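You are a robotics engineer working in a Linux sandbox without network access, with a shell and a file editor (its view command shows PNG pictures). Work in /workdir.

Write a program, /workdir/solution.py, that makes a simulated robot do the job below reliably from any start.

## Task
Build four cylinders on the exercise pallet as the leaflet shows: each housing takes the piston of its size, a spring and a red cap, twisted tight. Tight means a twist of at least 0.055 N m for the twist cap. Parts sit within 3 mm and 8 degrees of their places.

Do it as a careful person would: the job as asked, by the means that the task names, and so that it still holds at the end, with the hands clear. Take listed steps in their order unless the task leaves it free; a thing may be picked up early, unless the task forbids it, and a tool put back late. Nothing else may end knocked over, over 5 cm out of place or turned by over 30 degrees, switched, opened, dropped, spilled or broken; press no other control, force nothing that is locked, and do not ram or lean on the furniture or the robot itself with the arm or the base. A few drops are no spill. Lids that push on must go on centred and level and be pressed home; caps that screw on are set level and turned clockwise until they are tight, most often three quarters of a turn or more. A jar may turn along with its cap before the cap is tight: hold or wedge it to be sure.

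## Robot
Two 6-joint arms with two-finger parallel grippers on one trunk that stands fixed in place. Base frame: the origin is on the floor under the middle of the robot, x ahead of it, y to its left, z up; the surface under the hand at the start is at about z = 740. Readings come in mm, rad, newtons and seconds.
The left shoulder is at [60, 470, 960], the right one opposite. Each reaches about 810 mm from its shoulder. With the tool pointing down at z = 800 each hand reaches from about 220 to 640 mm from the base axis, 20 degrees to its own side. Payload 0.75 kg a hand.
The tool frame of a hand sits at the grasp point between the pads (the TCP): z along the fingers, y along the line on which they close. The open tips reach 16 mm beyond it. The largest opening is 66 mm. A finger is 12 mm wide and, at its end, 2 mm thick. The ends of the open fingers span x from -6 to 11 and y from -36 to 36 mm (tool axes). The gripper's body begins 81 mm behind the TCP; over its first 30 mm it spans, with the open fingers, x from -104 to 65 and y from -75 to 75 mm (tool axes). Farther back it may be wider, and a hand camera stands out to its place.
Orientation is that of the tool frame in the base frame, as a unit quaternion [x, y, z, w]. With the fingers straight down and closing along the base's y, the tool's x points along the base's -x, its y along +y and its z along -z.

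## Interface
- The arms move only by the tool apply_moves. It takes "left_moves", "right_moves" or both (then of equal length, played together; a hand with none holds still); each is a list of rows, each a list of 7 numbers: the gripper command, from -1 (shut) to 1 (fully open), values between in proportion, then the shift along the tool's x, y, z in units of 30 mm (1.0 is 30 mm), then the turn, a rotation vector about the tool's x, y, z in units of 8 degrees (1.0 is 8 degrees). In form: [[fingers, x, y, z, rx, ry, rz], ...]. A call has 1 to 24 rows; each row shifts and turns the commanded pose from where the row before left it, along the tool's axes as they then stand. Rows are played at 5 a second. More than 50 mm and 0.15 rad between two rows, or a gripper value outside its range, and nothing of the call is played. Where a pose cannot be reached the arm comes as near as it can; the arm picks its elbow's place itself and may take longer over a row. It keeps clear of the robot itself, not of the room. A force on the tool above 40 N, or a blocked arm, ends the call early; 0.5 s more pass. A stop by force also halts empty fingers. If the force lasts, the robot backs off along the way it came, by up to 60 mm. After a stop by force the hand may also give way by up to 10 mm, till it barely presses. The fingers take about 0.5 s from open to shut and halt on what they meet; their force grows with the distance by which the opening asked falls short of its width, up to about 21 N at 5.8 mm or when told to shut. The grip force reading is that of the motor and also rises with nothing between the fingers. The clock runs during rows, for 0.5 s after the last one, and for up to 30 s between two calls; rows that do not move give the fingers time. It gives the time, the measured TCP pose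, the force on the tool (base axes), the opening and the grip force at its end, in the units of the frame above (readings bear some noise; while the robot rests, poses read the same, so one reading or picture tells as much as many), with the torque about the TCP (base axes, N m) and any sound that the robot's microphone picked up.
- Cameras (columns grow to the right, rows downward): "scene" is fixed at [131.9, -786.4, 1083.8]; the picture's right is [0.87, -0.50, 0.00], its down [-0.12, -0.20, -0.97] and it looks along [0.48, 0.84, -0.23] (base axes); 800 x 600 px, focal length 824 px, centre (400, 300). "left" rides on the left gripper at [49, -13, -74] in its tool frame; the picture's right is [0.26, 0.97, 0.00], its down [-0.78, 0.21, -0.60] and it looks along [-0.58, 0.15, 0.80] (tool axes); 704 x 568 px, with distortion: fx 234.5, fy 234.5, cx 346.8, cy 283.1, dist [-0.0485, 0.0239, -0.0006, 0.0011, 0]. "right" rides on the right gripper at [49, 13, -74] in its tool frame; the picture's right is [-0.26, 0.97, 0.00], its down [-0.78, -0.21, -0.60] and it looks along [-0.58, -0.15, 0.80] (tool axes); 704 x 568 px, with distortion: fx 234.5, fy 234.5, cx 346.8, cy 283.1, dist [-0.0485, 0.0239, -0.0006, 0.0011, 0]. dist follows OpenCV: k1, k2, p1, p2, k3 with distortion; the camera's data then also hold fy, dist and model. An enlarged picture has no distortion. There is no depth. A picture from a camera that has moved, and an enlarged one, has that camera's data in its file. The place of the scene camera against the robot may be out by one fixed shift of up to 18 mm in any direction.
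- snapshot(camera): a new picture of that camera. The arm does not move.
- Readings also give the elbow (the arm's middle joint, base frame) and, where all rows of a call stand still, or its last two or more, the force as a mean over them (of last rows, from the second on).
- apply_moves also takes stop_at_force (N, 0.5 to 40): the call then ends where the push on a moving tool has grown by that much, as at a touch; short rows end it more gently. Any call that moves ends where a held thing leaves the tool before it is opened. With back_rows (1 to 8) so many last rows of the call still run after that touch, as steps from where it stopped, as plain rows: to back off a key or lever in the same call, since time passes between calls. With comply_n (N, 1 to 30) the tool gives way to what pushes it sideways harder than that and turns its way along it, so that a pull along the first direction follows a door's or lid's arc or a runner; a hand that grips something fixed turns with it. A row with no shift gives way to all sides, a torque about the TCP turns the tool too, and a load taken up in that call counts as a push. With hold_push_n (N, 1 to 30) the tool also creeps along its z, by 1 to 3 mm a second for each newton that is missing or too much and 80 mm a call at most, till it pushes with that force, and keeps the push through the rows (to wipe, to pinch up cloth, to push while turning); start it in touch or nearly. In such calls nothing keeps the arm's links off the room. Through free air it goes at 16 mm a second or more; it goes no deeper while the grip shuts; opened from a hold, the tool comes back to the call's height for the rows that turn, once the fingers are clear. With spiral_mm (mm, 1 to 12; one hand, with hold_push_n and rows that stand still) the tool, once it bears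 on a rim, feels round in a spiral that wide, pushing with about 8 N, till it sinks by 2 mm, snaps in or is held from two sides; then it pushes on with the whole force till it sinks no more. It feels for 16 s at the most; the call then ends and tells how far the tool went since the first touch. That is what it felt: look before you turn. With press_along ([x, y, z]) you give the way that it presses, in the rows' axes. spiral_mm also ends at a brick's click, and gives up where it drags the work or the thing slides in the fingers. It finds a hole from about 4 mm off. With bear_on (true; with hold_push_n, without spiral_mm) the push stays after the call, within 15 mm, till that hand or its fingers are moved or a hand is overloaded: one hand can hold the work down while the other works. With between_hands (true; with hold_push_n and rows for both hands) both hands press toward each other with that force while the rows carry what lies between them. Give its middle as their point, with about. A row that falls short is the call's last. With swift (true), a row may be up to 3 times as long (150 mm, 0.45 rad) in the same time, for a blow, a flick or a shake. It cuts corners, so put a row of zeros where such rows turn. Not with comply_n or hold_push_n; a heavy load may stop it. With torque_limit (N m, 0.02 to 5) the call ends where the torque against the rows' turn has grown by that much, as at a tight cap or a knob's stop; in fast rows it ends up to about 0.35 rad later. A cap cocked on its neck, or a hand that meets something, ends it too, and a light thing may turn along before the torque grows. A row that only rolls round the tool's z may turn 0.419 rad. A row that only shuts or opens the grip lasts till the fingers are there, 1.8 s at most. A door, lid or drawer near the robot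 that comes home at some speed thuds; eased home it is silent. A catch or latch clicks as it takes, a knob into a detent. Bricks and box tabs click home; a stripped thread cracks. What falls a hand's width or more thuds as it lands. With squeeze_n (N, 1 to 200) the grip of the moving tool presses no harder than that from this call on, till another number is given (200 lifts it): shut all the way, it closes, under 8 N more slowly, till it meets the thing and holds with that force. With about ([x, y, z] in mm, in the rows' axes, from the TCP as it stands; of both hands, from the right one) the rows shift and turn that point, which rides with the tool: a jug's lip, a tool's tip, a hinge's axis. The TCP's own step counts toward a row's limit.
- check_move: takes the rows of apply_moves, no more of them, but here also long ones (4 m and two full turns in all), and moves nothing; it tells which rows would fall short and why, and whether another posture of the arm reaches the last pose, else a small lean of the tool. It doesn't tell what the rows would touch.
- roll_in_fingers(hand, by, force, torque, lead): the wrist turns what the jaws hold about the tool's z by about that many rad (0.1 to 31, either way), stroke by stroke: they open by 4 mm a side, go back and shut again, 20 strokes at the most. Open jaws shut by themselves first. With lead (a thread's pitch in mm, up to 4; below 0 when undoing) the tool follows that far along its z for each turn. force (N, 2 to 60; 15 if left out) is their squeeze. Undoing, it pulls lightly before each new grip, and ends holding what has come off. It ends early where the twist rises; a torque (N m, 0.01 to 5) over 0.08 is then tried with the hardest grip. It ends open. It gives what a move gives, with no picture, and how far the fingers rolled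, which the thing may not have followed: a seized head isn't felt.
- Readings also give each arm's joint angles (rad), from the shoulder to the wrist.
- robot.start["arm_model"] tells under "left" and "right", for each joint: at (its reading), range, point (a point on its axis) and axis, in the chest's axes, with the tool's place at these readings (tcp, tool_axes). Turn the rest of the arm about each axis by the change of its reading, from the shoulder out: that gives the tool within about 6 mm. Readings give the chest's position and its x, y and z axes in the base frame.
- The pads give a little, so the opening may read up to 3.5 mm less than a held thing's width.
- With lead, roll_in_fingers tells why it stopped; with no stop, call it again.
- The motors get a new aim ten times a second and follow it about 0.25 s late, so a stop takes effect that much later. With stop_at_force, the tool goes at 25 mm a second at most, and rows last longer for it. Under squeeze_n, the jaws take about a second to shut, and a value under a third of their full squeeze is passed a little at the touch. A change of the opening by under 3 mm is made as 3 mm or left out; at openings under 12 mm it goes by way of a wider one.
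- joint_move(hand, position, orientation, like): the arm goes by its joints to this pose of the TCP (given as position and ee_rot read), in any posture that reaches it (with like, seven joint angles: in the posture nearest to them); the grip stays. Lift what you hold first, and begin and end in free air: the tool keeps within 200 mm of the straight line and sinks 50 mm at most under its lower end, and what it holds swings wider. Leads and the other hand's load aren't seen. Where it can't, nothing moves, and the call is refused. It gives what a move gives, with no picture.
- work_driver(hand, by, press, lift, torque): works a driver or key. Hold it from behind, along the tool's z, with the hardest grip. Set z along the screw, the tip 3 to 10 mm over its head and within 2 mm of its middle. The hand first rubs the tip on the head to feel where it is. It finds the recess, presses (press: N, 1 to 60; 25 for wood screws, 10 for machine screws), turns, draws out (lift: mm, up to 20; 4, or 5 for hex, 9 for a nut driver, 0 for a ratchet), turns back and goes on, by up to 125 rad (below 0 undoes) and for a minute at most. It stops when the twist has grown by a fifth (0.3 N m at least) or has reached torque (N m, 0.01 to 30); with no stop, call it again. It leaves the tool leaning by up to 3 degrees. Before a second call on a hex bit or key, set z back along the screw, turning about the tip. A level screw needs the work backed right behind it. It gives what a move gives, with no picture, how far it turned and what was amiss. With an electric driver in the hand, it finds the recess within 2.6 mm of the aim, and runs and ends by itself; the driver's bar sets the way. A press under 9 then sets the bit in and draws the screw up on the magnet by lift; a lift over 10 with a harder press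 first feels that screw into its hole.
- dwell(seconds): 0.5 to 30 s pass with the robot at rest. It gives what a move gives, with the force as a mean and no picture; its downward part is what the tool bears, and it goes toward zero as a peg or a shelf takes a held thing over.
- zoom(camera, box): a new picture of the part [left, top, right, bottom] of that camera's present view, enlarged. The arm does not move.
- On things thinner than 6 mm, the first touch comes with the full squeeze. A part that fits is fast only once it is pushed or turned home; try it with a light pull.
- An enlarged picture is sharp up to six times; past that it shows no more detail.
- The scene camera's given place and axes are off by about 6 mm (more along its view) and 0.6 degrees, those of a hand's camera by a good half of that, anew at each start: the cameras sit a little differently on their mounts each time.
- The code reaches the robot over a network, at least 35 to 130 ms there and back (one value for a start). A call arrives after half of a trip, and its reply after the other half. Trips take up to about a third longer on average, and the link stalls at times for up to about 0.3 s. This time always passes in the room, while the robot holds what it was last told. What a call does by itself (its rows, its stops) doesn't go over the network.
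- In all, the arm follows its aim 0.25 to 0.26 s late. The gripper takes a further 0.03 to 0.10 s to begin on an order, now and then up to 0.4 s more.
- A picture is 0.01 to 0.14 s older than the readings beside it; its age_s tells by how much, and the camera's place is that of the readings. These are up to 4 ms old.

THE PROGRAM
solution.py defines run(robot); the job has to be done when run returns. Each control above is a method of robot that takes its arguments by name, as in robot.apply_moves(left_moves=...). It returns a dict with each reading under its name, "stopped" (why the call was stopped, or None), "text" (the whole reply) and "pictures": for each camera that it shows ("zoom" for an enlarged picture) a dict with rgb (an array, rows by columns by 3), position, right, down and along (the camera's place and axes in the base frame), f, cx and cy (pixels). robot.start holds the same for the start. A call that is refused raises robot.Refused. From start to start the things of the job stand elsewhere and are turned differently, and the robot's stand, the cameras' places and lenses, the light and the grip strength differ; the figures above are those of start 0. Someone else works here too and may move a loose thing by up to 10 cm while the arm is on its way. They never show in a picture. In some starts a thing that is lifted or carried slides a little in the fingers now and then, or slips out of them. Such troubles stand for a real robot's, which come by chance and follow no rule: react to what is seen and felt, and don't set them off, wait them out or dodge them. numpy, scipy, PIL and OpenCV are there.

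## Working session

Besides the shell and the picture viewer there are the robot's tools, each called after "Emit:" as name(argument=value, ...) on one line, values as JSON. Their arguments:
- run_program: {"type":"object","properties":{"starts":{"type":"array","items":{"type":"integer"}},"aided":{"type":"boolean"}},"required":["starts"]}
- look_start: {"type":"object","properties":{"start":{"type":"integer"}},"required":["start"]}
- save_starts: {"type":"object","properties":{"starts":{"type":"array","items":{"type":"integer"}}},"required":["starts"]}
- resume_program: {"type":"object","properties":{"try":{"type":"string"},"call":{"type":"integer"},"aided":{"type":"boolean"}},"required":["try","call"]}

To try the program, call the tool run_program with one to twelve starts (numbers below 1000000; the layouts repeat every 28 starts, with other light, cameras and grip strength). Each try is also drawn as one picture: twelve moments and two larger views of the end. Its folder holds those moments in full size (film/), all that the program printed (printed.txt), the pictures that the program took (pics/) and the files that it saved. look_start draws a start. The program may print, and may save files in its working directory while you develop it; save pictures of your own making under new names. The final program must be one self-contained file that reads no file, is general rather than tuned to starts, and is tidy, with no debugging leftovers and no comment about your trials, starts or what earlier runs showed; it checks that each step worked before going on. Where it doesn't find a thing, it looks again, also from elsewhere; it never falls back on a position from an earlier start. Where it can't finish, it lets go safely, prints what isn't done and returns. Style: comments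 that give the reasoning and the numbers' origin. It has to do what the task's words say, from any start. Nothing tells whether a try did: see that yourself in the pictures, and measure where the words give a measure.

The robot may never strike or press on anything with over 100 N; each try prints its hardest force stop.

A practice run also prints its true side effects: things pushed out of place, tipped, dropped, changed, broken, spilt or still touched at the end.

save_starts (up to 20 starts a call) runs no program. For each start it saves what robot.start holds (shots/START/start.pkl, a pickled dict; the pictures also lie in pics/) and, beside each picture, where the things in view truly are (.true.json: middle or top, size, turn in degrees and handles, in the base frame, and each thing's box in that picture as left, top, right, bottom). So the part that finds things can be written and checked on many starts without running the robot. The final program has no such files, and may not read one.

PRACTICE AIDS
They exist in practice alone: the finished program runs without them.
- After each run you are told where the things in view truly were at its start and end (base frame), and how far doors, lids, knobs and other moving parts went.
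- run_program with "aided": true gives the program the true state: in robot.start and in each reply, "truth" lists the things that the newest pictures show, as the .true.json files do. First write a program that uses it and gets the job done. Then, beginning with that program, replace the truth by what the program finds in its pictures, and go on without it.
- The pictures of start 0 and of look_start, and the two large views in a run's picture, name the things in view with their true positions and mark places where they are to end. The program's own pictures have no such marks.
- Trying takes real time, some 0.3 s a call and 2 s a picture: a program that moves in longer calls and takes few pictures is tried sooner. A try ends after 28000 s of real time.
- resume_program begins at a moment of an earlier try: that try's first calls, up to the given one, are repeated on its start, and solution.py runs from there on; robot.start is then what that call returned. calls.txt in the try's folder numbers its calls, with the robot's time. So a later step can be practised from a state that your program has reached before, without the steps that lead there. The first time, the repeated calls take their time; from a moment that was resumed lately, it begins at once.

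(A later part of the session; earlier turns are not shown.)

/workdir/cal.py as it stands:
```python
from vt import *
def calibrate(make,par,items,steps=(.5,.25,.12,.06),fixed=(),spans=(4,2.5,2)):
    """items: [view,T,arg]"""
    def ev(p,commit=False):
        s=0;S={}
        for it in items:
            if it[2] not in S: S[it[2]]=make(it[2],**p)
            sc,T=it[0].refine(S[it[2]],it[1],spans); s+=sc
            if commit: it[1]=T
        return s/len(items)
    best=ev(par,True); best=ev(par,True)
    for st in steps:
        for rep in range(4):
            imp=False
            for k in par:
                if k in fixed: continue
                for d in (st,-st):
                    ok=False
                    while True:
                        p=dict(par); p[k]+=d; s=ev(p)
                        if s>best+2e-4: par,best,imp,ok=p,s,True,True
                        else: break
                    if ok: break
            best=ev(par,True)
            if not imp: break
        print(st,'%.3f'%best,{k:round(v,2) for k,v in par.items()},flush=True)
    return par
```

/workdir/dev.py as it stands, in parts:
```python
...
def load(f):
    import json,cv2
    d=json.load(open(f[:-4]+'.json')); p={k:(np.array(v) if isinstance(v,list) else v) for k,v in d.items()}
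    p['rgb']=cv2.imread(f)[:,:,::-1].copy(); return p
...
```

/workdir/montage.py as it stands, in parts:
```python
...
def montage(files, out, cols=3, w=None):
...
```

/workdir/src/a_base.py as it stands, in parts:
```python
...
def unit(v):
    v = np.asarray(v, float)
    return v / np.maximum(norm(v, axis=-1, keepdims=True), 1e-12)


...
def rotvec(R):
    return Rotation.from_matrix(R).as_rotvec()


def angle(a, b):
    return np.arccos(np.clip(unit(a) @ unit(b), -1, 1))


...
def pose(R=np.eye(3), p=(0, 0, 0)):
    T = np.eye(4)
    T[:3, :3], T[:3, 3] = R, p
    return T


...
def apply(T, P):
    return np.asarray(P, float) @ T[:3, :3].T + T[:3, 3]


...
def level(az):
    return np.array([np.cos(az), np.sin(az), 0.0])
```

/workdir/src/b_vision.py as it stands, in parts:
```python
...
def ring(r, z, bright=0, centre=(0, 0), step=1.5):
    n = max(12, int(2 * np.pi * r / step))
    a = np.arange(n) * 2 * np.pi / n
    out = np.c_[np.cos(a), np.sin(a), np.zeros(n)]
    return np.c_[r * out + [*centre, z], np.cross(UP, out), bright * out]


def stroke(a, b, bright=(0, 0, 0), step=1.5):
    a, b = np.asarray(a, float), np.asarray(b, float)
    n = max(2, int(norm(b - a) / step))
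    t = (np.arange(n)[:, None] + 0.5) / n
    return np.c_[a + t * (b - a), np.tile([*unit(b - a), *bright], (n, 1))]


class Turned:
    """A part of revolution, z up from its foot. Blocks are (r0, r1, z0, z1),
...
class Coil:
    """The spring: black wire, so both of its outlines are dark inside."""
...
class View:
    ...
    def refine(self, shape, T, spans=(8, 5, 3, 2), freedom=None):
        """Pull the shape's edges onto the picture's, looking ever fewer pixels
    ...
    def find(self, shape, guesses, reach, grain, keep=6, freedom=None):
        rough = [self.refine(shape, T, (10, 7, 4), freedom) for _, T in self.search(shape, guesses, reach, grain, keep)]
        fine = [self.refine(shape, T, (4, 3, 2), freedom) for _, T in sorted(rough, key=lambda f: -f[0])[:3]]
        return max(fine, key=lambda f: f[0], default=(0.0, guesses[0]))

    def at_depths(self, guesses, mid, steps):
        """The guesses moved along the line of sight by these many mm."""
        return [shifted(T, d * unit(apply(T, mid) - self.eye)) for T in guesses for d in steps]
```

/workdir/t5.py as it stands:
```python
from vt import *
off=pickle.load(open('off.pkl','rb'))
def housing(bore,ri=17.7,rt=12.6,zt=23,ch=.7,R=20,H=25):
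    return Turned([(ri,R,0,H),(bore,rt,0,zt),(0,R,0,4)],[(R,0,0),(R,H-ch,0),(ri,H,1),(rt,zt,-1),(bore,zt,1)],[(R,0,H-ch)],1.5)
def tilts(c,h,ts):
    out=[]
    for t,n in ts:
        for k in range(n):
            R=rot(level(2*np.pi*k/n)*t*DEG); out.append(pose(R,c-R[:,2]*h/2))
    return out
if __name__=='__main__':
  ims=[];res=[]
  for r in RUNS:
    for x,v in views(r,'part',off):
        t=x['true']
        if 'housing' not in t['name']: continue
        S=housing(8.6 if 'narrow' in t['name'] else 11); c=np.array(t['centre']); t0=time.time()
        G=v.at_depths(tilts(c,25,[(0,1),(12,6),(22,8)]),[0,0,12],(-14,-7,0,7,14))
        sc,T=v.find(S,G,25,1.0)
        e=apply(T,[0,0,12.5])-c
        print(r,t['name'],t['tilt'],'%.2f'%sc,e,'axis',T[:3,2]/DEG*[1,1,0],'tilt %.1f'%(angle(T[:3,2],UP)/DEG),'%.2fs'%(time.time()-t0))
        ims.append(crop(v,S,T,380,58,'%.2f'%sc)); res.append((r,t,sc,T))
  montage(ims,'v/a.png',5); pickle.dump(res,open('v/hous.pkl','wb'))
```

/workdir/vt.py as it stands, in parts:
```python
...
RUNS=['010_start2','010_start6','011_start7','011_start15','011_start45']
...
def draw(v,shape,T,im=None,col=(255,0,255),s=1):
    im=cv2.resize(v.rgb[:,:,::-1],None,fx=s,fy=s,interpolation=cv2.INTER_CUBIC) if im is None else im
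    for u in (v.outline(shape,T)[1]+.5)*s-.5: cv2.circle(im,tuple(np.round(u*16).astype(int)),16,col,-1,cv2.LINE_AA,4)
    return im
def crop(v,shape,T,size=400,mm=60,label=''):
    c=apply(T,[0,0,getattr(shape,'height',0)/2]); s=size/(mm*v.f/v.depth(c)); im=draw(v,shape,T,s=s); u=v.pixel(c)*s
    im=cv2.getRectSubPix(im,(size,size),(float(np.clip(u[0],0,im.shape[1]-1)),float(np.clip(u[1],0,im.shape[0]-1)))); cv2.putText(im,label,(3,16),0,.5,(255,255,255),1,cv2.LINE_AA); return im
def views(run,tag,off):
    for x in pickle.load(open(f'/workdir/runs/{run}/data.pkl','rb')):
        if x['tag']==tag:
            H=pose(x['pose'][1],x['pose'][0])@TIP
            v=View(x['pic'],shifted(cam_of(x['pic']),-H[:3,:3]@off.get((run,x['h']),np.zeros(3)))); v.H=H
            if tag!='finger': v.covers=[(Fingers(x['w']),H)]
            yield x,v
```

View /workdir/v/a.png

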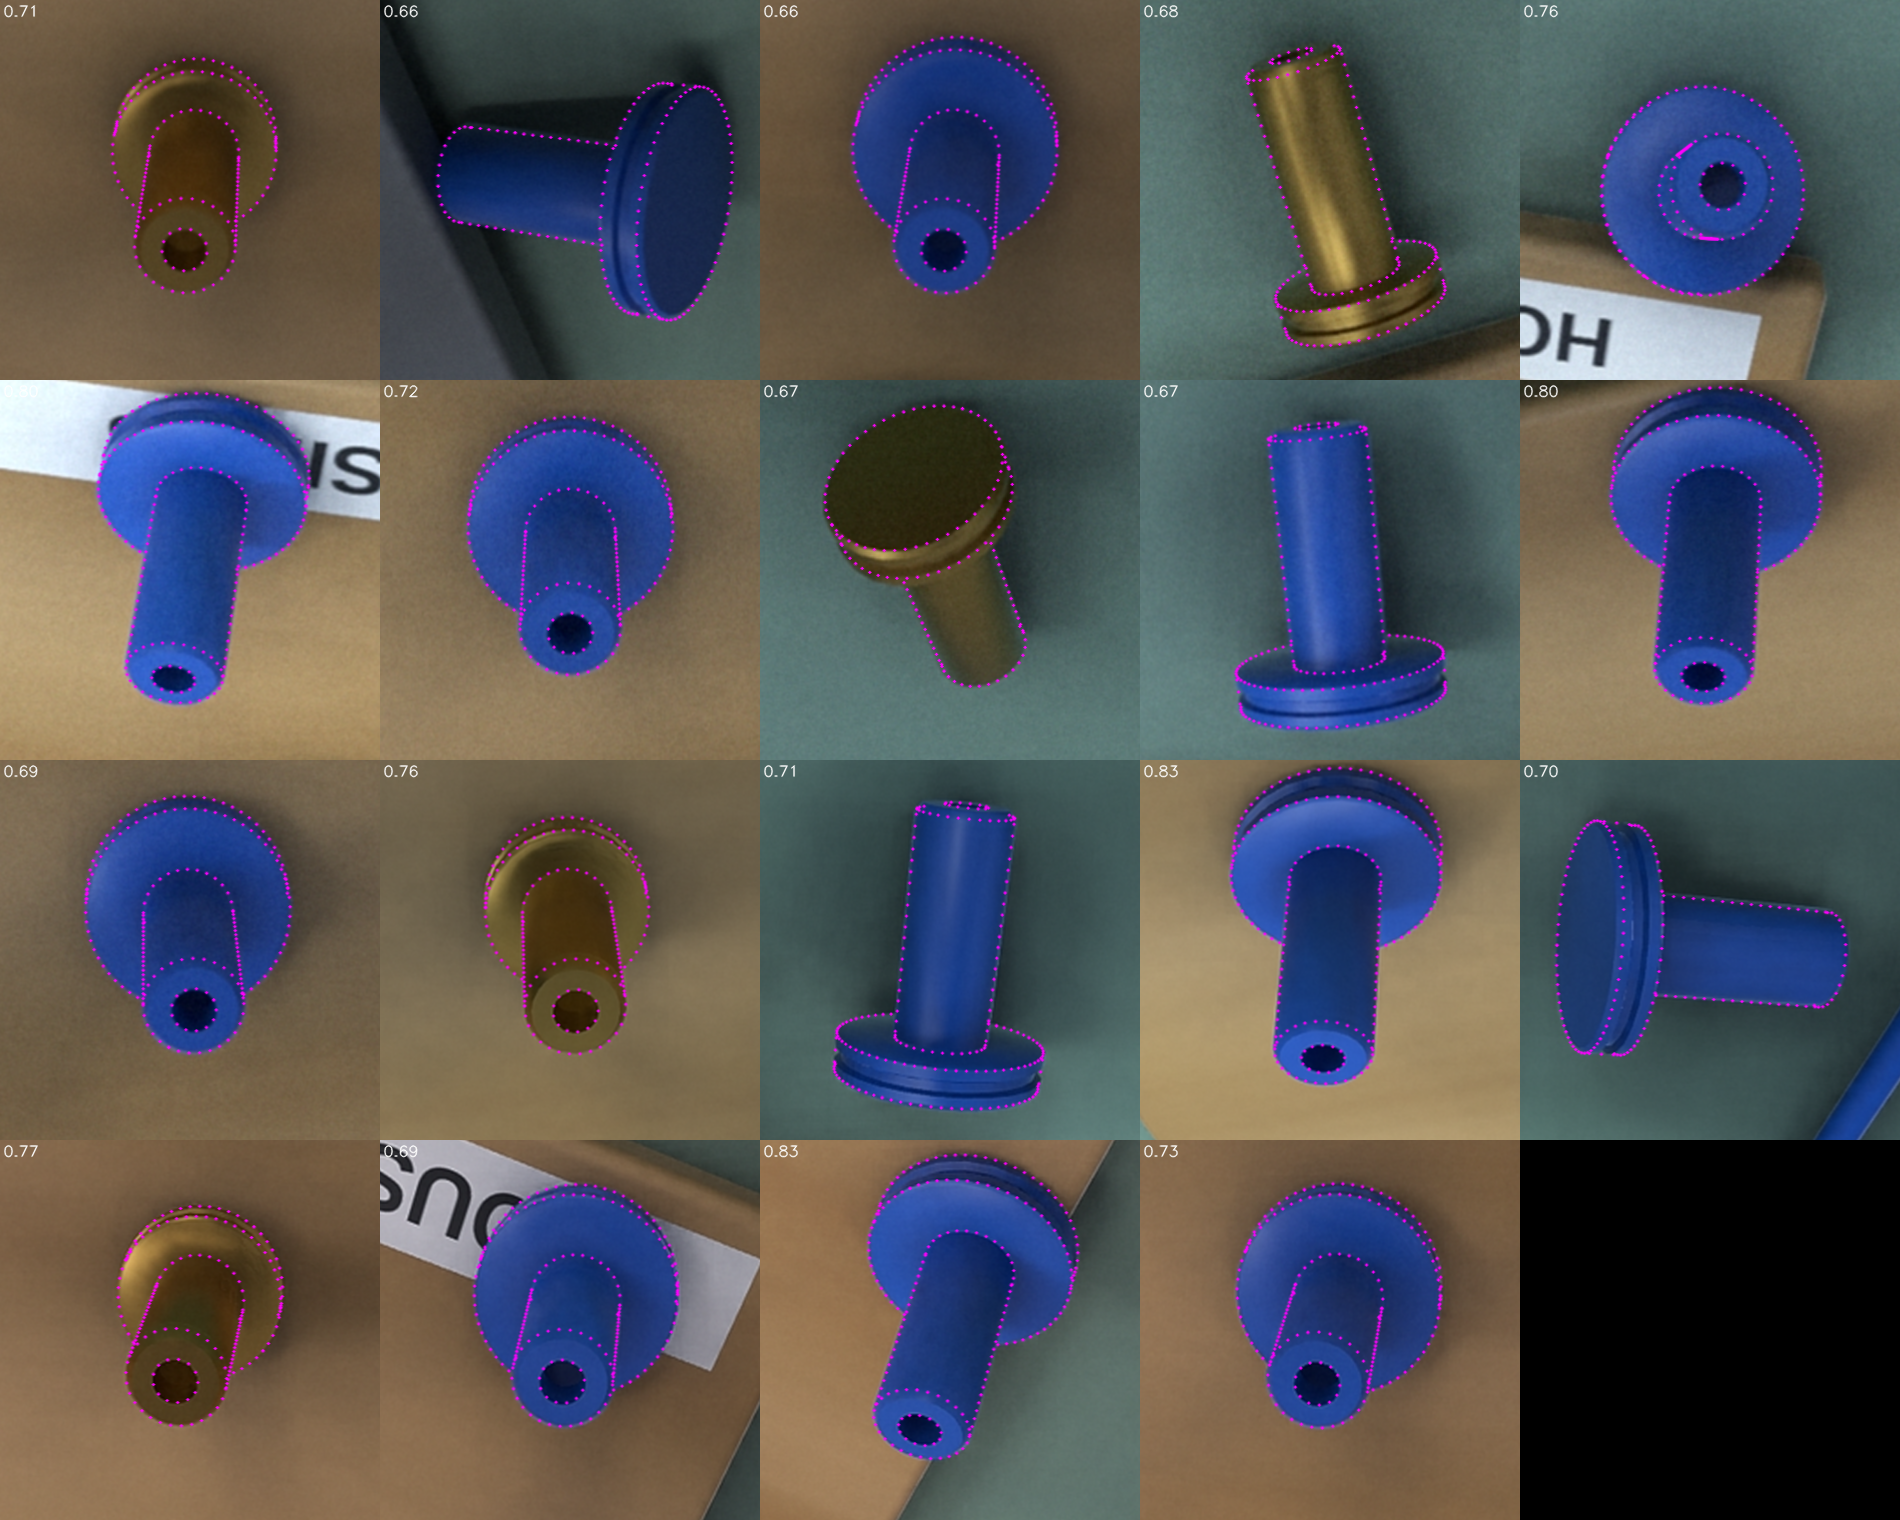

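```bash
cd /workdir && cat > t8.py <<'EOF'
from cal import *
from t5 import tilts
off=pickle.load(open('off.pkl','rb'))
items=[];ims=[]
vs=[(r,x,v) for r in RUNS for x,v in views(r,'part',off) if 'spring' in x['true']['name']]
def make(a,r,w,H,turns,dead,lead): return Coil(r,w/2,H,turns/2,dead/2,lead)
par=dict(r=6.5,w=1.,H=17,turns=10,dead=1,lead=1)
S=make(0,**par)
for r,x,v in vs:
    t=x['true']; c=np.array(t['centre']); t0=time.time()
    G=tilts(c,17,[(0,1),(90,24)]); G=[T@pose(rot(UP*a)) for T in G for a in np.arange(6)*np.pi/3]
    sc,T=v.find(S,v.at_depths(G,[0,0,8.5],(-8,0,8)),20,.5)
    print(r,t['tilt'],'%.2f'%sc,apply(T,[0,0,8.5])-c,'axis',T[:3,2]/DEG*[1,1,0],'tilt %.1f'%(angle(T[:3,2],UP)/DEG),'%.2fs'%(time.time()-t0))
    items.append([v,T,0])
par=calibrate(make,par,items,steps=(.25,.12,.06),fixed=('r',))
montage([crop(v,make(a,**par),T,380,28,'%.2f'%v.refine(make(a,**par),T,(2,))[0]) for v,T,a in items],'v/a.png',5)
for v,T,a in items: print(apply(T,[0,0,8.5]),T[:3,2]/DEG)
EOF
cat > t9.py <<'EOF'
from cal import *
from t5 import tilts
off=pickle.load(open('off.pkl','rb'))
def make(a,R,H,z0,ch,rtop,rh,rh2):
    return Turned([(rh2,R,z0,H-ch),(rh,rtop,z0,H),(rh2,14,0,H)],[(R,z0,0),(R,H-ch,0),(rtop,H,0),(rh,H,1)],[(R,z0,H-ch)],1.5)
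par=dict(R=20,H=8,z0=4.3,ch=.7,rtop=19.3,rh=5,rh2=4.7)
items=[];ims=[]
for r in RUNS:
    for x,v in views(r,'part',off):
        t=x['true']
        if 'cap' not in t['name']: continue
        S=make(0,**par); c=np.array(t['centre']); t0=time.time()
        G=v.at_depths(tilts(c,8,[(0,1),(6,4)]),[0,0,8],(-12,-6,0,6,12))
        sc,T=v.find(S,G,25,1)
        print(r,t['name'],t['tilt'],'%.2f'%sc,apply(T,[0,0,4])-c,'axis',T[:3,2]/DEG*[1,1,0],'tilt %.1f'%(angle(T[:3,2],UP)/DEG),'%.2fs'%(time.time()-t0))
        items.append([v,T,0])
par=calibrate(make,par,items,fixed=('H','R','rh2'))
montage([crop(v,make(a,**par),T,460,48,'%.2f'%v.refine(make(a,**par),T,(2,))[0]) for v,T,a in items[:8]],'v/b.png',4)
for v,T,a in items: print(apply(T,[0,0,4.]),T[:3,2]/DEG)
ims=[v.rgb[:,:,::-1] for r in RUNS[:2] for x,v in views(r,'pallet',off)]
montage(ims,'v/c.png',5,380)
EOF
(python3 t9.py > v/t9.txt &  python3 t8.py > v/t8.txt; wait); cat v/t9.txt v/t8.txt
```

```text
010_start2 twist cap 0 0.53 [1.35 1.53 0.28] axis [-5.85 -1.32  0.  ] tilt 6.0 0.10s
010_start2 twist cap 0 0.71 [1.56 1.77 3.92] axis [-1.25 -1.11  0.  ] tilt 1.7 0.10s
010_start6 twist cap 0 0.52 [ 1.51  0.71 -1.97] axis [-6.96  1.75  0.  ] tilt 7.2 0.10s
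010_start6 twist cap 0 0.69 [-3.3   9.35  0.5 ] axis [-2.83  2.51  0.  ] tilt 3.8 0.09s
011_start7 twist cap 0 0.68 [-0.13 -4.18 -1.38] axis [2.52 1.04 0.  ] tilt 2.7 0.09s
011_start7 twist cap 0 0.68 [-0.41 -2.24 -5.57] axis [2.54 0.55 0.  ] tilt 2.6 0.10s
011_start15 twist cap 0 0.51 [ 3.09  1.75 -2.24] axis [-7.39  2.21  0.  ] tilt 7.7 0.09s
011_start15 twist cap 0 0.68 [-1.74 10.95  1.26] axis [-1.92  2.9   0.  ] tilt 3.5 0.09s
011_start45 twist cap 0 0.65 [-0.07  1.35  0.73] axis [ 0.43 -1.56  0.  ] tilt 1.6 0.09s
011_start45 twist cap 0 0.68 [ 0.95 -0.26  1.  ] axis [ 1.12 -1.67  0.  ] tilt 2.0 0.09s
0.5 0.757 {'R': 20, 'H': 8, 'z0': 5.8, 'ch': 0.7, 'rtop': 20.8, 'rh': 5, 'rh2': 4.7}
0.25 0.760 {'R': 20, 'H': 8, 'z0': 5.8, 'ch': 0.7, 'rtop': 20.55, 'rh': 5, 'rh2': 4.7}
0.12 0.760 {'R': 20, 'H': 8, 'z0': 5.8, 'ch': 0.7, 'rtop': 20.55, 'rh': 5, 'rh2': 4.7}
0.06 0.760 {'R': 20, 'H': 8, 'z0': 5.86, 'ch': 0.7, 'rtop': 20.55, 'rh': 5, 'rh2': 4.7}
[ 599.86 -271.31  758.51] [-4.52 -1.18 57.1 ]
[ 603.41 -130.99  762.96] [-1.37 -1.16 57.27]
[ 612.94 -264.09  756.28] [-5.54  2.18 56.99]
[ 609.29 -115.19  759.45] [-2.99  2.4  57.17]
[ 626.63 -208.98  756.77] [ 2.82  0.97 57.22]
[ 630.34 -346.27  753.39] [ 2.43  0.45 57.24]
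[ 609.53 -190.94  756.09] [-6.    2.61 56.92]
[ 609.09 -320.4   760.26] [-2.07  2.94 57.18]
[ 611.1  -213.25  758.56] [-2.22 -2.42 57.2 ]
[613.25 -74.93 760.07] [ 1.04 -1.82 57.26]
010_start2 0 0.64 [1.53 1.39 2.17] axis [-0.94 -0.76  0.  ] tilt 1.2 0.35s
010_start2 0 0.75 [0.9  1.23 4.73] axis [-0.57 -0.62  0.  ] tilt 0.8 0.36s
010_start2 0 0.65 [1.71 2.59 2.35] axis [-0.98 -0.68  0.  ] tilt 1.2 0.35s
010_start2 0 0.77 [ 0.86 -0.5   4.65] axis [-0.96 -0.44  0.  ] tilt 1.1 0.35s
010_start6 90 0.77 [ 0.91  3.66 -0.36] axis [56.95  5.86  0.  ] tilt 87.6 0.35s
010_start6 90 0.66 [-3.31  9.46  1.93] axis [56.89  6.64  0.  ] tilt 88.4 0.35s
010_start6 0 0.69 [0.33 2.72 0.5 ] axis [-2.02  3.55  0.  ] tilt 4.1 0.35s
010_start6 90 0.74 [-7.48 11.87  1.5 ] axis [ 3.18 57.16 -0.  ] tilt 92.4 0.34s
011_start7 90 0.76 [-1.61 -3.44  0.64] axis [ 55.26 -14.99  -0.  ] tilt 92.1 0.35s
011_start7 0 0.73 [ 1.18 -6.17 -3.66] axis [2.83 1.65 0.  ] tilt 3.3 0.34s
011_start7 0 0.65 [-1.27 -4.03  0.79] axis [2.97 0.85 0.  ] tilt 3.1 0.35s
011_start7 0 0.73 [-0.77 -3.41 -3.93] axis [3.02 0.9  0.  ] tilt 3.2 0.34s
011_start15 90 0.64 [1.17 0.34 0.68] axis [ 0.68 57.19 -0.  ] tilt 93.5 0.35s
011_start15 0 0.72 [-4.08 11.9   2.29] axis [-1.39  2.25  0.  ] tilt 2.6 0.34s
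011_start15 0 0.57 [1.54 1.04 0.42] axis [-2.15  3.63  0.  ] tilt 4.2 0.35s
011_start15 0 0.73 [-2.41 11.83  2.5 ] axis [-1.17  2.68  0.  ] tilt 2.9 0.32s
011_start45 90 0.77 [-0.47  1.    1.52] axis [57.29 -0.97 -0.  ] tilt 90.5 0.32s
011_start45 0 0.72 [ 1.01 -1.79  2.16] axis [ 1.49 -1.2   0.  ] tilt 1.9 0.33s
011_start45 0 0.64 [-0.63  0.76  1.89] axis [ 1.24 -1.22  0.  ] tilt 1.7 0.33s
011_start45 90 0.71 [ 0.39 -1.72  1.5 ] axis [-57.27   1.65   0.  ] tilt 89.4 0.33s
0.25 0.705 {'r': 6.5, 'w': 1.0, 'H': 17.25, 'turns': 10, 'dead': 1, 'lead': 1}
0.12 0.733 {'r': 6.5, 'w': 0.88, 'H': 17.01, 'turns': 10.12, 'dead': 1, 'lead': 0.88}
0.06 0.732 {'r': 6.5, 'w': 0.88, 'H': 17.01, 'turns': 10.12, 'dead': 1, 'lead': 0.88}
[ 458.56 -349.6   758.11] [-1.09 -0.77 57.28]
[ 477.06 -185.7   760.6 ] [-0.79 -0.75 57.29]
[ 496.7  -286.41  758.28] [-1.04 -0.76 57.28]
[ 647.03 -358.49  760.52] [-1.14 -0.5  57.28]
[ 443.01 -210.3   746.39] [56.95  5.78  2.48]
[ 444.91 -277.45  748.7 ] [56.88  6.73  1.62]
[ 663.4  -248.24  756.43] [-2.1   3.36 57.16]
[658.62 -56.08 748.43] [ 3.28 57.15 -2.38]
[ 463.53 -318.45  747.34] [ 55.27 -14.9   -2.4 ]
[ 496.33 -173.1   752.17] [ 2.58  1.62 57.21]
[ 516.75 -259.03  756.72] [ 2.83  1.06 57.22]
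[ 564.39 -290.39  751.89] [ 2.71  0.88 57.22]
[ 464.14 -392.65  747.79] [ 0.77 57.19 -3.44]
[ 461.97 -280.08  758.17] [-1.61  2.06 57.24]
[ 520.57 -280.95  756.37] [-2.19  3.57 57.14]
[ 549.65 -338.17  758.44] [-1.37  2.53 57.22]
[ 444.67 -295.97  748.23] [57.28 -0.99 -0.6 ]
[ 482.11 -116.72  758.03] [ 1.33 -1.25 57.27]
[ 496.45 -208.23  757.8 ] [ 1.1  -1.18 57.27]
[ 680.53 -276.7   748.38] [-57.27   1.56   0.82]
```

View /workdir/v/a.png

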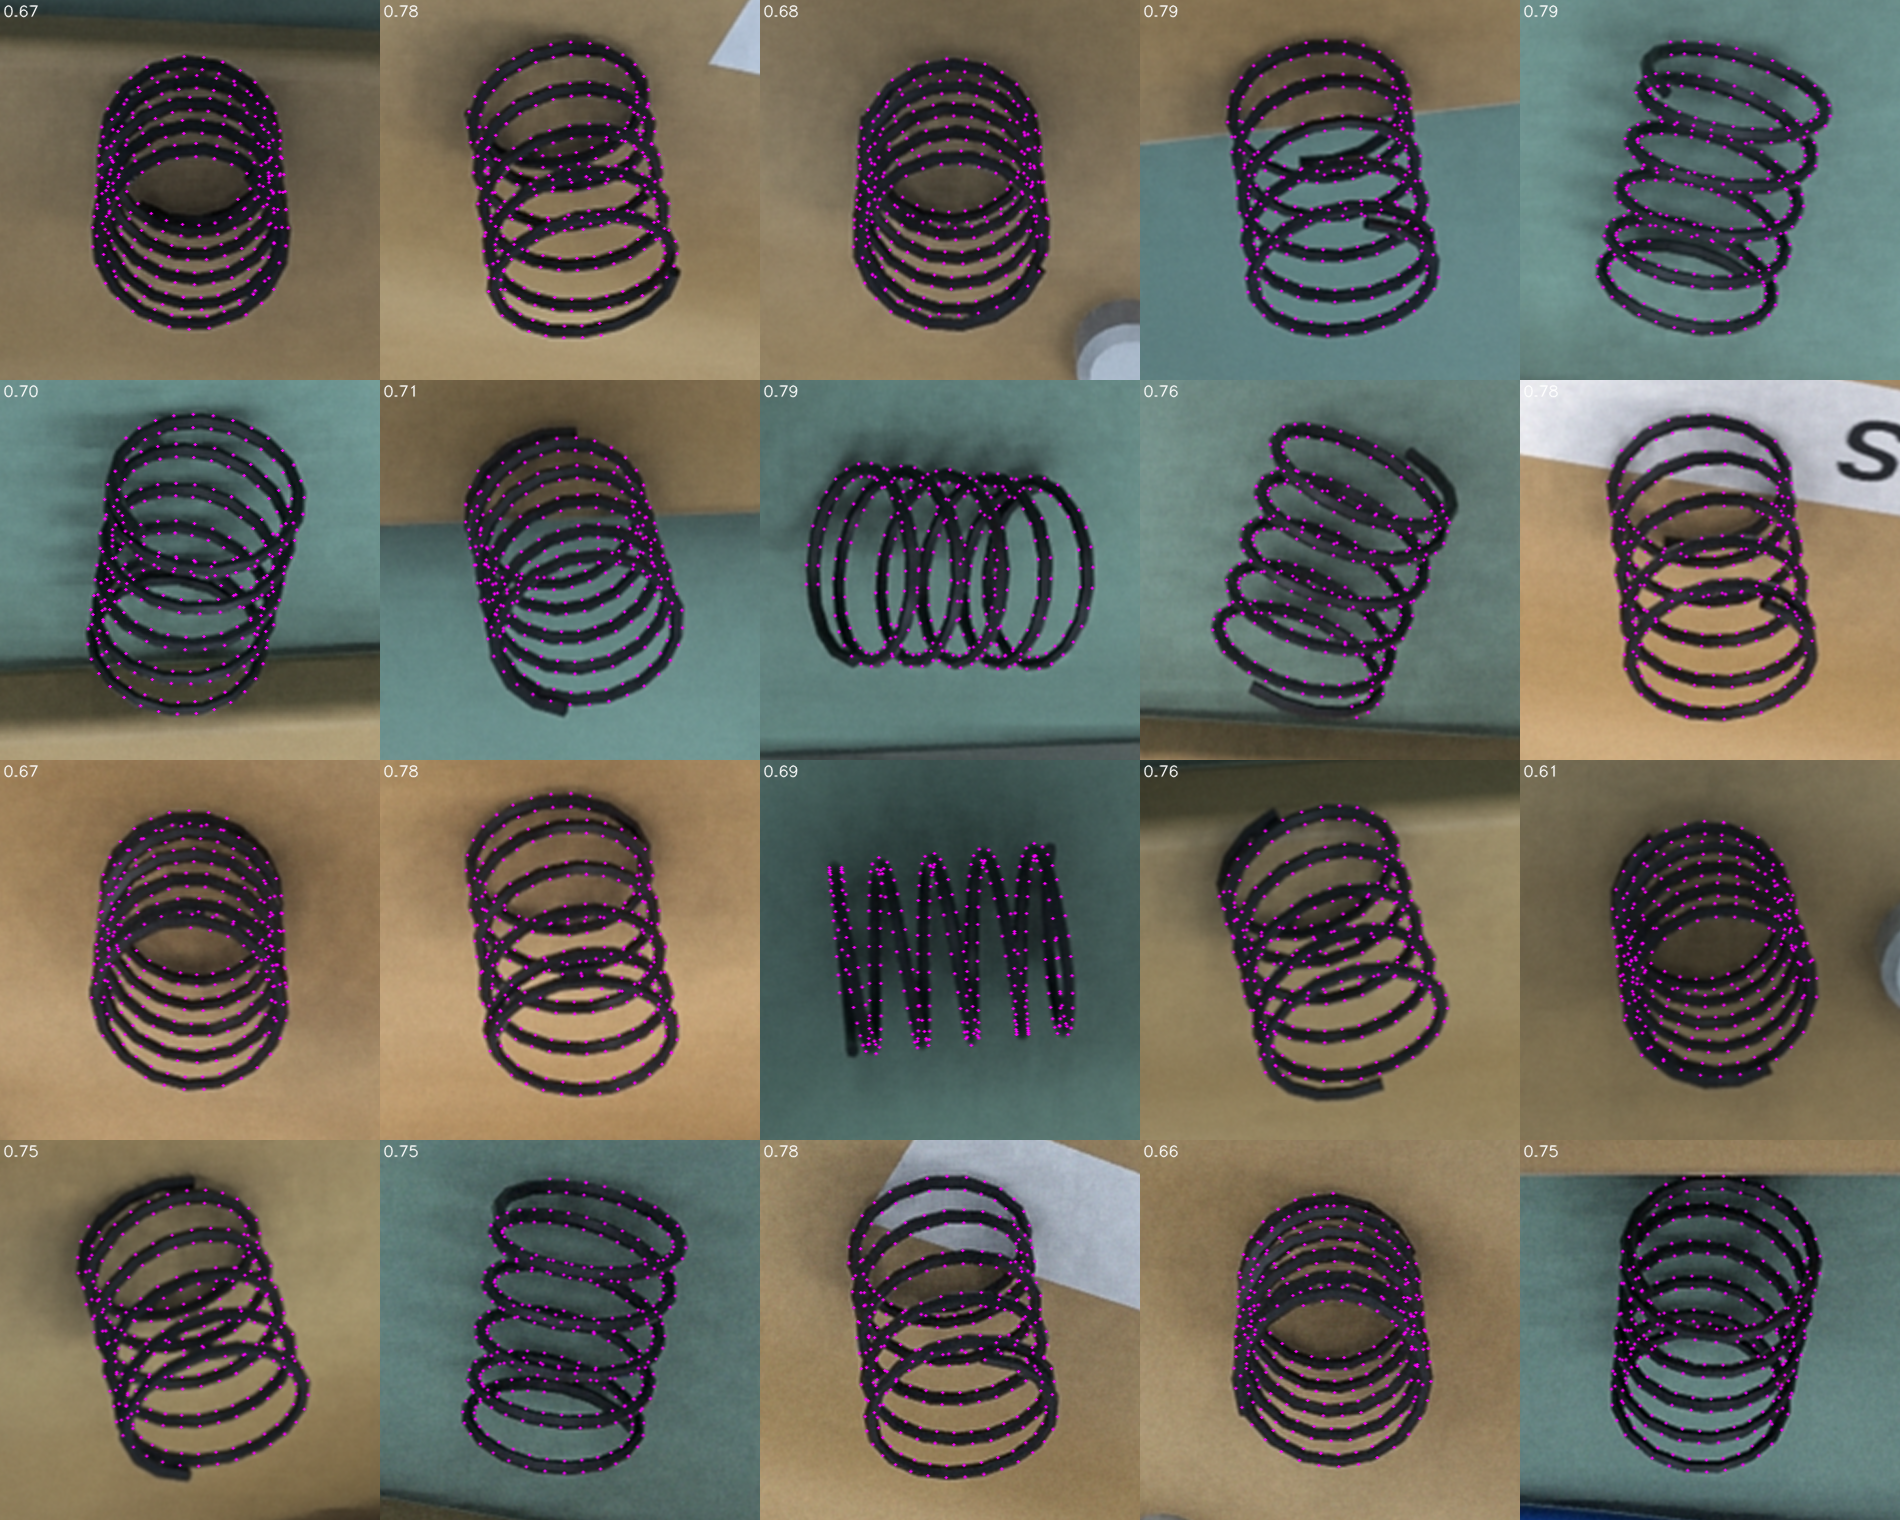

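View /workdir/v/c.png

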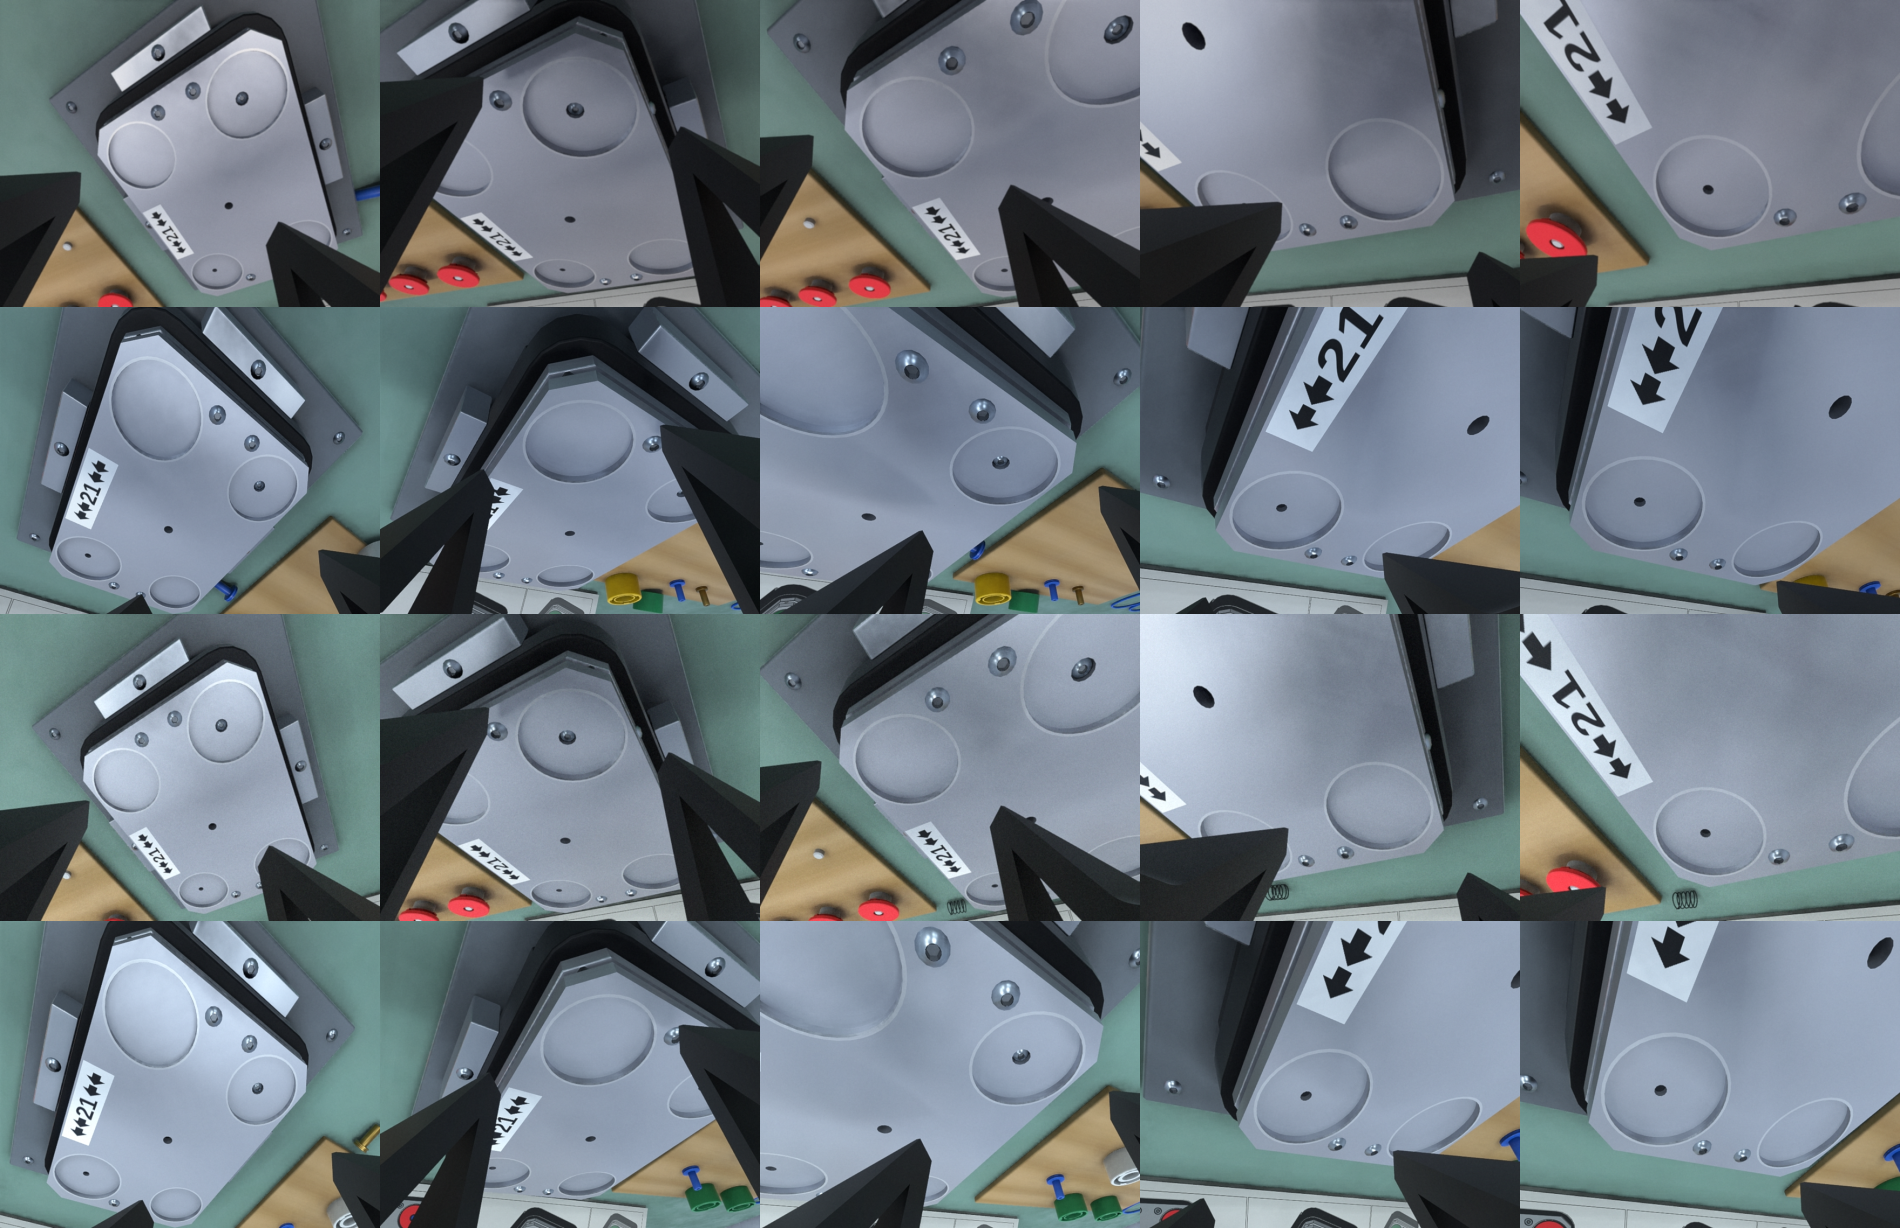

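```bash
cd /workdir && sed -i 's/par=dict(r=6.5,w=1.,H=17,turns=10,dead=1,lead=1)/par=dict(r=6.55,w=.9,H=17.3,turns=11,dead=1.5,lead=.9)/' t8.py && sed -i "s#'v/a.png'#'v/d.png'#" t8.py && cat > t10.py <<'EOF'
from cal import *
off=pickle.load(open('off.pkl','rb'))
class Pallet:
    freedom=6; height=0
    def __init__(s,px,py,ro,ri,zi,L,W,c,rh,lx0,lx1,ly0,ly1,zf,rf,ze):
        E=[]
        for a,b in itertools.product((1,-1),repeat=2):
            E+=[ring(ro,0,-1,(a*px,b*py)),ring(ri,zi,1,(a*px,b*py))]
        E.append(ring(rh,0,1,step=.7))
        C=[(L,W-c),(L-c,W),(-L+c,W),(-L,W-c),(-L,-W+c),(-L+c,-W),(L-c,-W),(L,-W+c)]
        for a,b in zip(C,C[1:]+C[:1]): E.append(stroke([*a,ze],[*b,ze],step=2.5))
        C=[(lx0,ly0),(lx1,ly0),(lx1,ly1),(lx0,ly1)]
        for a,b in zip(C,C[1:]+C[:1]): E.append(stroke([*a,0],[*b,0],np.cross(UP,unit([b[0]-a[0],b[1]-a[1],0]))))
        s.E=np.concatenate(E); s.floor=[(ring(rf,zf,0,(a*px,b*py)),np.array([a*px,b*py])) for a,b in itertools.product((1,-1),repeat=2)]; s.ri=ri
    def edges(s,eye):
        E=[s.E]
        for F,c in s.floor:
            d=eye-F[:,:3]; X=F[:,:2]+d[:,:2]*(-F[:,2:3]/d[:,2:])
            E.append(F[norm(X-c,axis=1)<s.ri-.5])
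        return np.concatenate(E)
def make(a,**k): return Pallet(**k)
par=dict(px=56,py=34.1,ro=21.6,ri=20.6,zi=-.8,L=83.1,W=57.7,c=11,rh=3,lx0=-23,lx1=27,ly0=-56,ly1=-41,zf=-3.5,rf=20.6,ze=0)
if __name__=='__main__':
    S=make(0,**par); items=[]
    for r in RUNS:
        for x,v in views(r,'pallet',off):
            t0=time.time(); c=np.array([520,35,789.])
            G=[pose(rot(level(a)*t*DEG)@rot(UP*y*DEG),c+UP*dz) for y in (-6,-3,0,3,6) for dz in (-6,0,6) for a,t in ((0,0),(0,4),(2.1,4),(4.2,4))]
            sc,T=v.find(S,G,35,1.2,keep=8)
            print(r,x['h'],'%.2f'%sc,T[:3,3],rotvec(T[:3,:3])/DEG,'%.2fs'%(time.time()-t0))
            if sc>.3: items.append([v,T,0])
    items=items[::2]
    par=calibrate(make,par,items,steps=(.5,.25,.1),fixed=('px',))
    montage([draw(v,make(a,**par),T) for v,T,a in items[::2][:12]],'v/c.png',4,480)
EOF
(python3 t10.py > v/t10.txt &  python3 t8.py > v/t8.txt; wait); cat v/t10.txt; tail -24 v/t8.txt
```

```text
010_start2 left 0.64 [523.89  34.43 793.97] [ 1.9  -1.49 -2.43] 0.31s
010_start2 left 0.49 [518.54  30.73 793.05] [ 1.93 -1.46 -3.23] 0.28s
010_start2 left 0.51 [522.62  31.17 795.62] [ 2.05 -1.95 -2.86] 0.20s
010_start2 left 0.50 [517.8   36.61 789.87] [ 2.88 -1.5  -2.46] 0.16s
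010_start2 left 0.45 [520.54  35.78 792.91] [ 2.94 -1.58 -2.33] 0.14s
010_start2 right 0.69 [519.57  40.5  796.52] [ 1.28 -0.23 -0.41] 0.36s
010_start2 right 0.53 [519.51  38.65 797.13] [ 1.04 -0.55 -0.55] 0.27s
010_start2 right 0.50 [518.77  38.48 796.4 ] [ 0.69 -0.23 -0.58] 0.20s
010_start2 right 0.51 [520.16  38.22 797.12] [ 1.28 -0.35 -0.11] 0.18s
010_start2 right 0.48 [519.67  38.56 797.12] [ 1.28 -0.23 -0.19] 0.19s
010_start6 left 0.70 [518.67  26.31 794.86] [-1.88  0.03 -2.68] 0.34s
010_start6 left 0.54 [517.69  29.09 796.4 ] [-1.66 -0.23 -2.41] 0.29s
010_start6 left 0.53 [520.52  28.8  795.27] [-1.48 -0.55 -2.48] 0.23s
010_start6 left 0.56 [517.83  35.37 795.85] [-0.86 -0.93 -2.27] 0.16s
010_start6 left 0.50 [520.9   35.94 795.77] [-0.58 -0.9  -2.23] 0.15s
010_start6 right 0.69 [522.34  40.7  796.42] [-1.8  -3.18  1.66] 0.35s
010_start6 right 0.54 [514.69  45.47 794.83] [-2.08 -3.32  2.87] 0.28s
010_start6 right 0.51 [516.52  45.22 797.44] [-2.03 -3.49  2.4 ] 0.21s
010_start6 right 0.52 [513.12  40.61 789.14] [-2.55 -3.19  2.31] 0.17s
010_start6 right 0.53 [513.81  40.74 790.01] [-2.48 -3.2   2.14] 0.18s
011_start7 left 0.65 [514.49  32.11 792.17] [-3.57  3.38  1.25] 0.33s
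011_start7 left 0.50 [521.43  39.49 794.42] [-3.72  3.01  2.7 ] 0.28s
011_start7 left 0.53 [518.53  38.67 790.26] [-3.46  3.13  2.17] 0.22s
011_start7 left 0.49 [521.65  34.82 798.44] [-4.01  2.45  2.21] 0.16s
011_start7 left 0.43 [520.21  37.06 795.8 ] [-3.62  3.48  1.69] 0.14s
011_start7 right 0.66 [521.48  25.54 789.38] [-2.1   2.34  0.09] 0.34s
011_start7 right 0.51 [524.38  28.8  787.6 ] [-2.17  2.11 -0.  ] 0.26s
011_start7 right 0.52 [524.94  28.06 789.32] [-2.76  2.3   0.  ] 0.17s
011_start7 right 0.49 [523.58  29.01 790.  ] [-1.82  2.68  0.47] 0.19s
011_start7 right 0.49 [523.05  28.93 790.34] [-1.98  2.56  0.28] 0.19s
011_start15 left 0.72 [513.42  34.04 792.63] [-2.54  3.64  0.2 ] 0.33s
011_start15 left 0.56 [520.13  38.53 794.14] [-2.83  3.09  1.37] 0.27s
011_start15 left 0.60 [518.41  38.48 791.33] [-2.59  3.23  0.91] 0.18s
011_start15 left 0.55 [519.62  36.99 799.17] [-2.25  2.86  1.41] 0.15s
011_start15 left 0.52 [519.01  39.4  797.01] [-2.13  2.96  1.01] 0.12s
011_start15 right 0.68 [524.55  39.51 796.52] [-2.36 -3.67  0.72] 0.32s
011_start15 right 0.53 [516.15  44.8  794.43] [-2.52 -3.69  2.18] 0.26s
011_start15 right 0.50 [516.73  45.45 798.01] [-2.42 -3.76  1.83] 0.21s
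011_start15 right 0.49 [513.73  42.72 788.16] [-2.69 -3.51  1.82] 0.16s
011_start15 right 0.50 [514.29  42.59 789.18] [-2.69 -3.4   1.64] 0.18s
011_start45 left 0.73 [532.28  66.85 798.67] [-0.12 -5.3  -4.97] 0.31s
011_start45 left 0.18 [529.5   50.82 800.44] [ 3.82 -1.64  1.51] 0.28s
011_start45 left 0.32 [535.05  61.48 787.7 ] [ 3.18  4.82 -8.33] 0.16s
011_start45 left 0.54 [521.4   78.79 792.28] [ 2.66 -5.45 -4.73] 0.17s
011_start45 left 0.25 [552.83  61.16 735.06] [-19.1  -28.42  -2.89] 0.13s
011_start45 right 0.26 [520.86  20.87 781.14] [ 9.02 -0.47 -1.01] 0.31s
011_start45 right 0.29 [517.86  73.43 798.8 ] [ 0.64  1.11 -4.18] 0.24s
011_start45 right 0.32 [523.55  24.25 791.8 ] [1.13 1.88 7.65] 0.17s
011_start45 right 0.16 [534.72  32.98 807.42] [-1.62  0.19 -1.47] 0.16s
011_start45 right 0.28 [517.    22.05 798.79] [ 0.34  2.72 -5.71] 0.16s
0.5 0.742 {'px': 56, 'py': 34.1, 'ro': 21.6, 'ri': 20.6, 'zi': 0.2, 'L': 83.1, 'W': 57.2, 'c': 11, 'rh': 2.5, 'lx0': -22.5, 'lx1': 28.0, 'ly0': -57.0, 'ly1': -41, 'zf': -4.0, 'rf': 20.6, 'ze': 0}
0.25 0.772 {'px': 56, 'py': 34.1, 'ro': 21.85, 'ri': 20.6, 'zi': -0.05, 'L': 83.1, 'W': 57.2, 'c': 11, 'rh': 2.75, 'lx0': -22.75, 'lx1': 28.0, 'ly0': -57.0, 'ly1': -41, 'zf': -3.75, 'rf': 20.6, 'ze': 0}
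0.1 0.801 {'px': 56, 'py': 34.1, 'ro': 21.75, 'ri': 20.7, 'zi': -0.05, 'L': 83.1, 'W': 57.2, 'c': 11, 'rh': 2.75, 'lx0': -22.65, 'lx1': 28.0, 'ly0': -57.1, 'ly1': -41.1, 'zf': -3.85, 'rf': 20.6, 'ze': -0.1}
011_start45 90 0.74 [ 0.77 -1.61  1.01] axis [57.27 -1.61 -0.  ] tilt 90.5 0.36s
0.25 0.716 {'r': 6.55, 'w': 0.9, 'H': 17.55, 'turns': 11, 'dead': 1.5, 'lead': 0.9}
0.12 0.716 {'r': 6.55, 'w': 0.9, 'H': 17.55, 'turns': 11, 'dead': 1.5, 'lead': 0.9}
0.06 0.723 {'r': 6.55, 'w': 0.9, 'H': 17.43, 'turns': 10.94, 'dead': 1.44, 'lead': 0.78}
[ 459.05 -349.59  756.98] [-1.39 -0.66 57.28]
[ 478.15 -185.18  759.46] [-1.02 -0.83 57.28]
[ 497.28 -286.32  756.99] [-1.2  -0.71 57.28]
[ 648.21 -358.45  759.44] [-1.57 -0.48 57.27]
[ 443.91 -209.97  744.88] [-56.95  -5.91  -2.09]
[ 445.97 -277.07  747.94] [-56.87  -6.86  -1.24]
[ 664.23 -248.08  755.16] [-2.34  3.44 57.14]
[659.72 -55.53 747.72] [ 3.45 57.13 -2.64]
[ 464.11 -318.39  745.63] [ 55.27 -14.9   -2.51]
[ 497.23 -172.76  751.06] [ 2.25  1.49 57.23]
[ 517.23 -258.99  755.55] [ 2.66  0.82 57.23]
[ 565.39 -290.27  750.78] [ 2.49  0.77 57.24]
[ 465.11 -392.86  745.8 ] [ 0.57 57.18 -3.58]
[ 463.11 -279.59  756.93] [-1.73  2.01 57.23]
[ 521.23 -280.85  754.73] [-2.35  3.56 57.14]
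[ 550.89 -337.88  757.21] [-1.56  2.55 57.22]
[ 445.11 -295.82  746.86] [57.28 -0.88 -0.93]
[ 482.87 -116.2   757.03] [ 1.02 -1.5  57.27]
[ 496.87 -208.06  756.73] [ 1.   -1.22 57.27]
[ 681.18 -276.53  747.66] [57.27 -1.49 -1.01]
```

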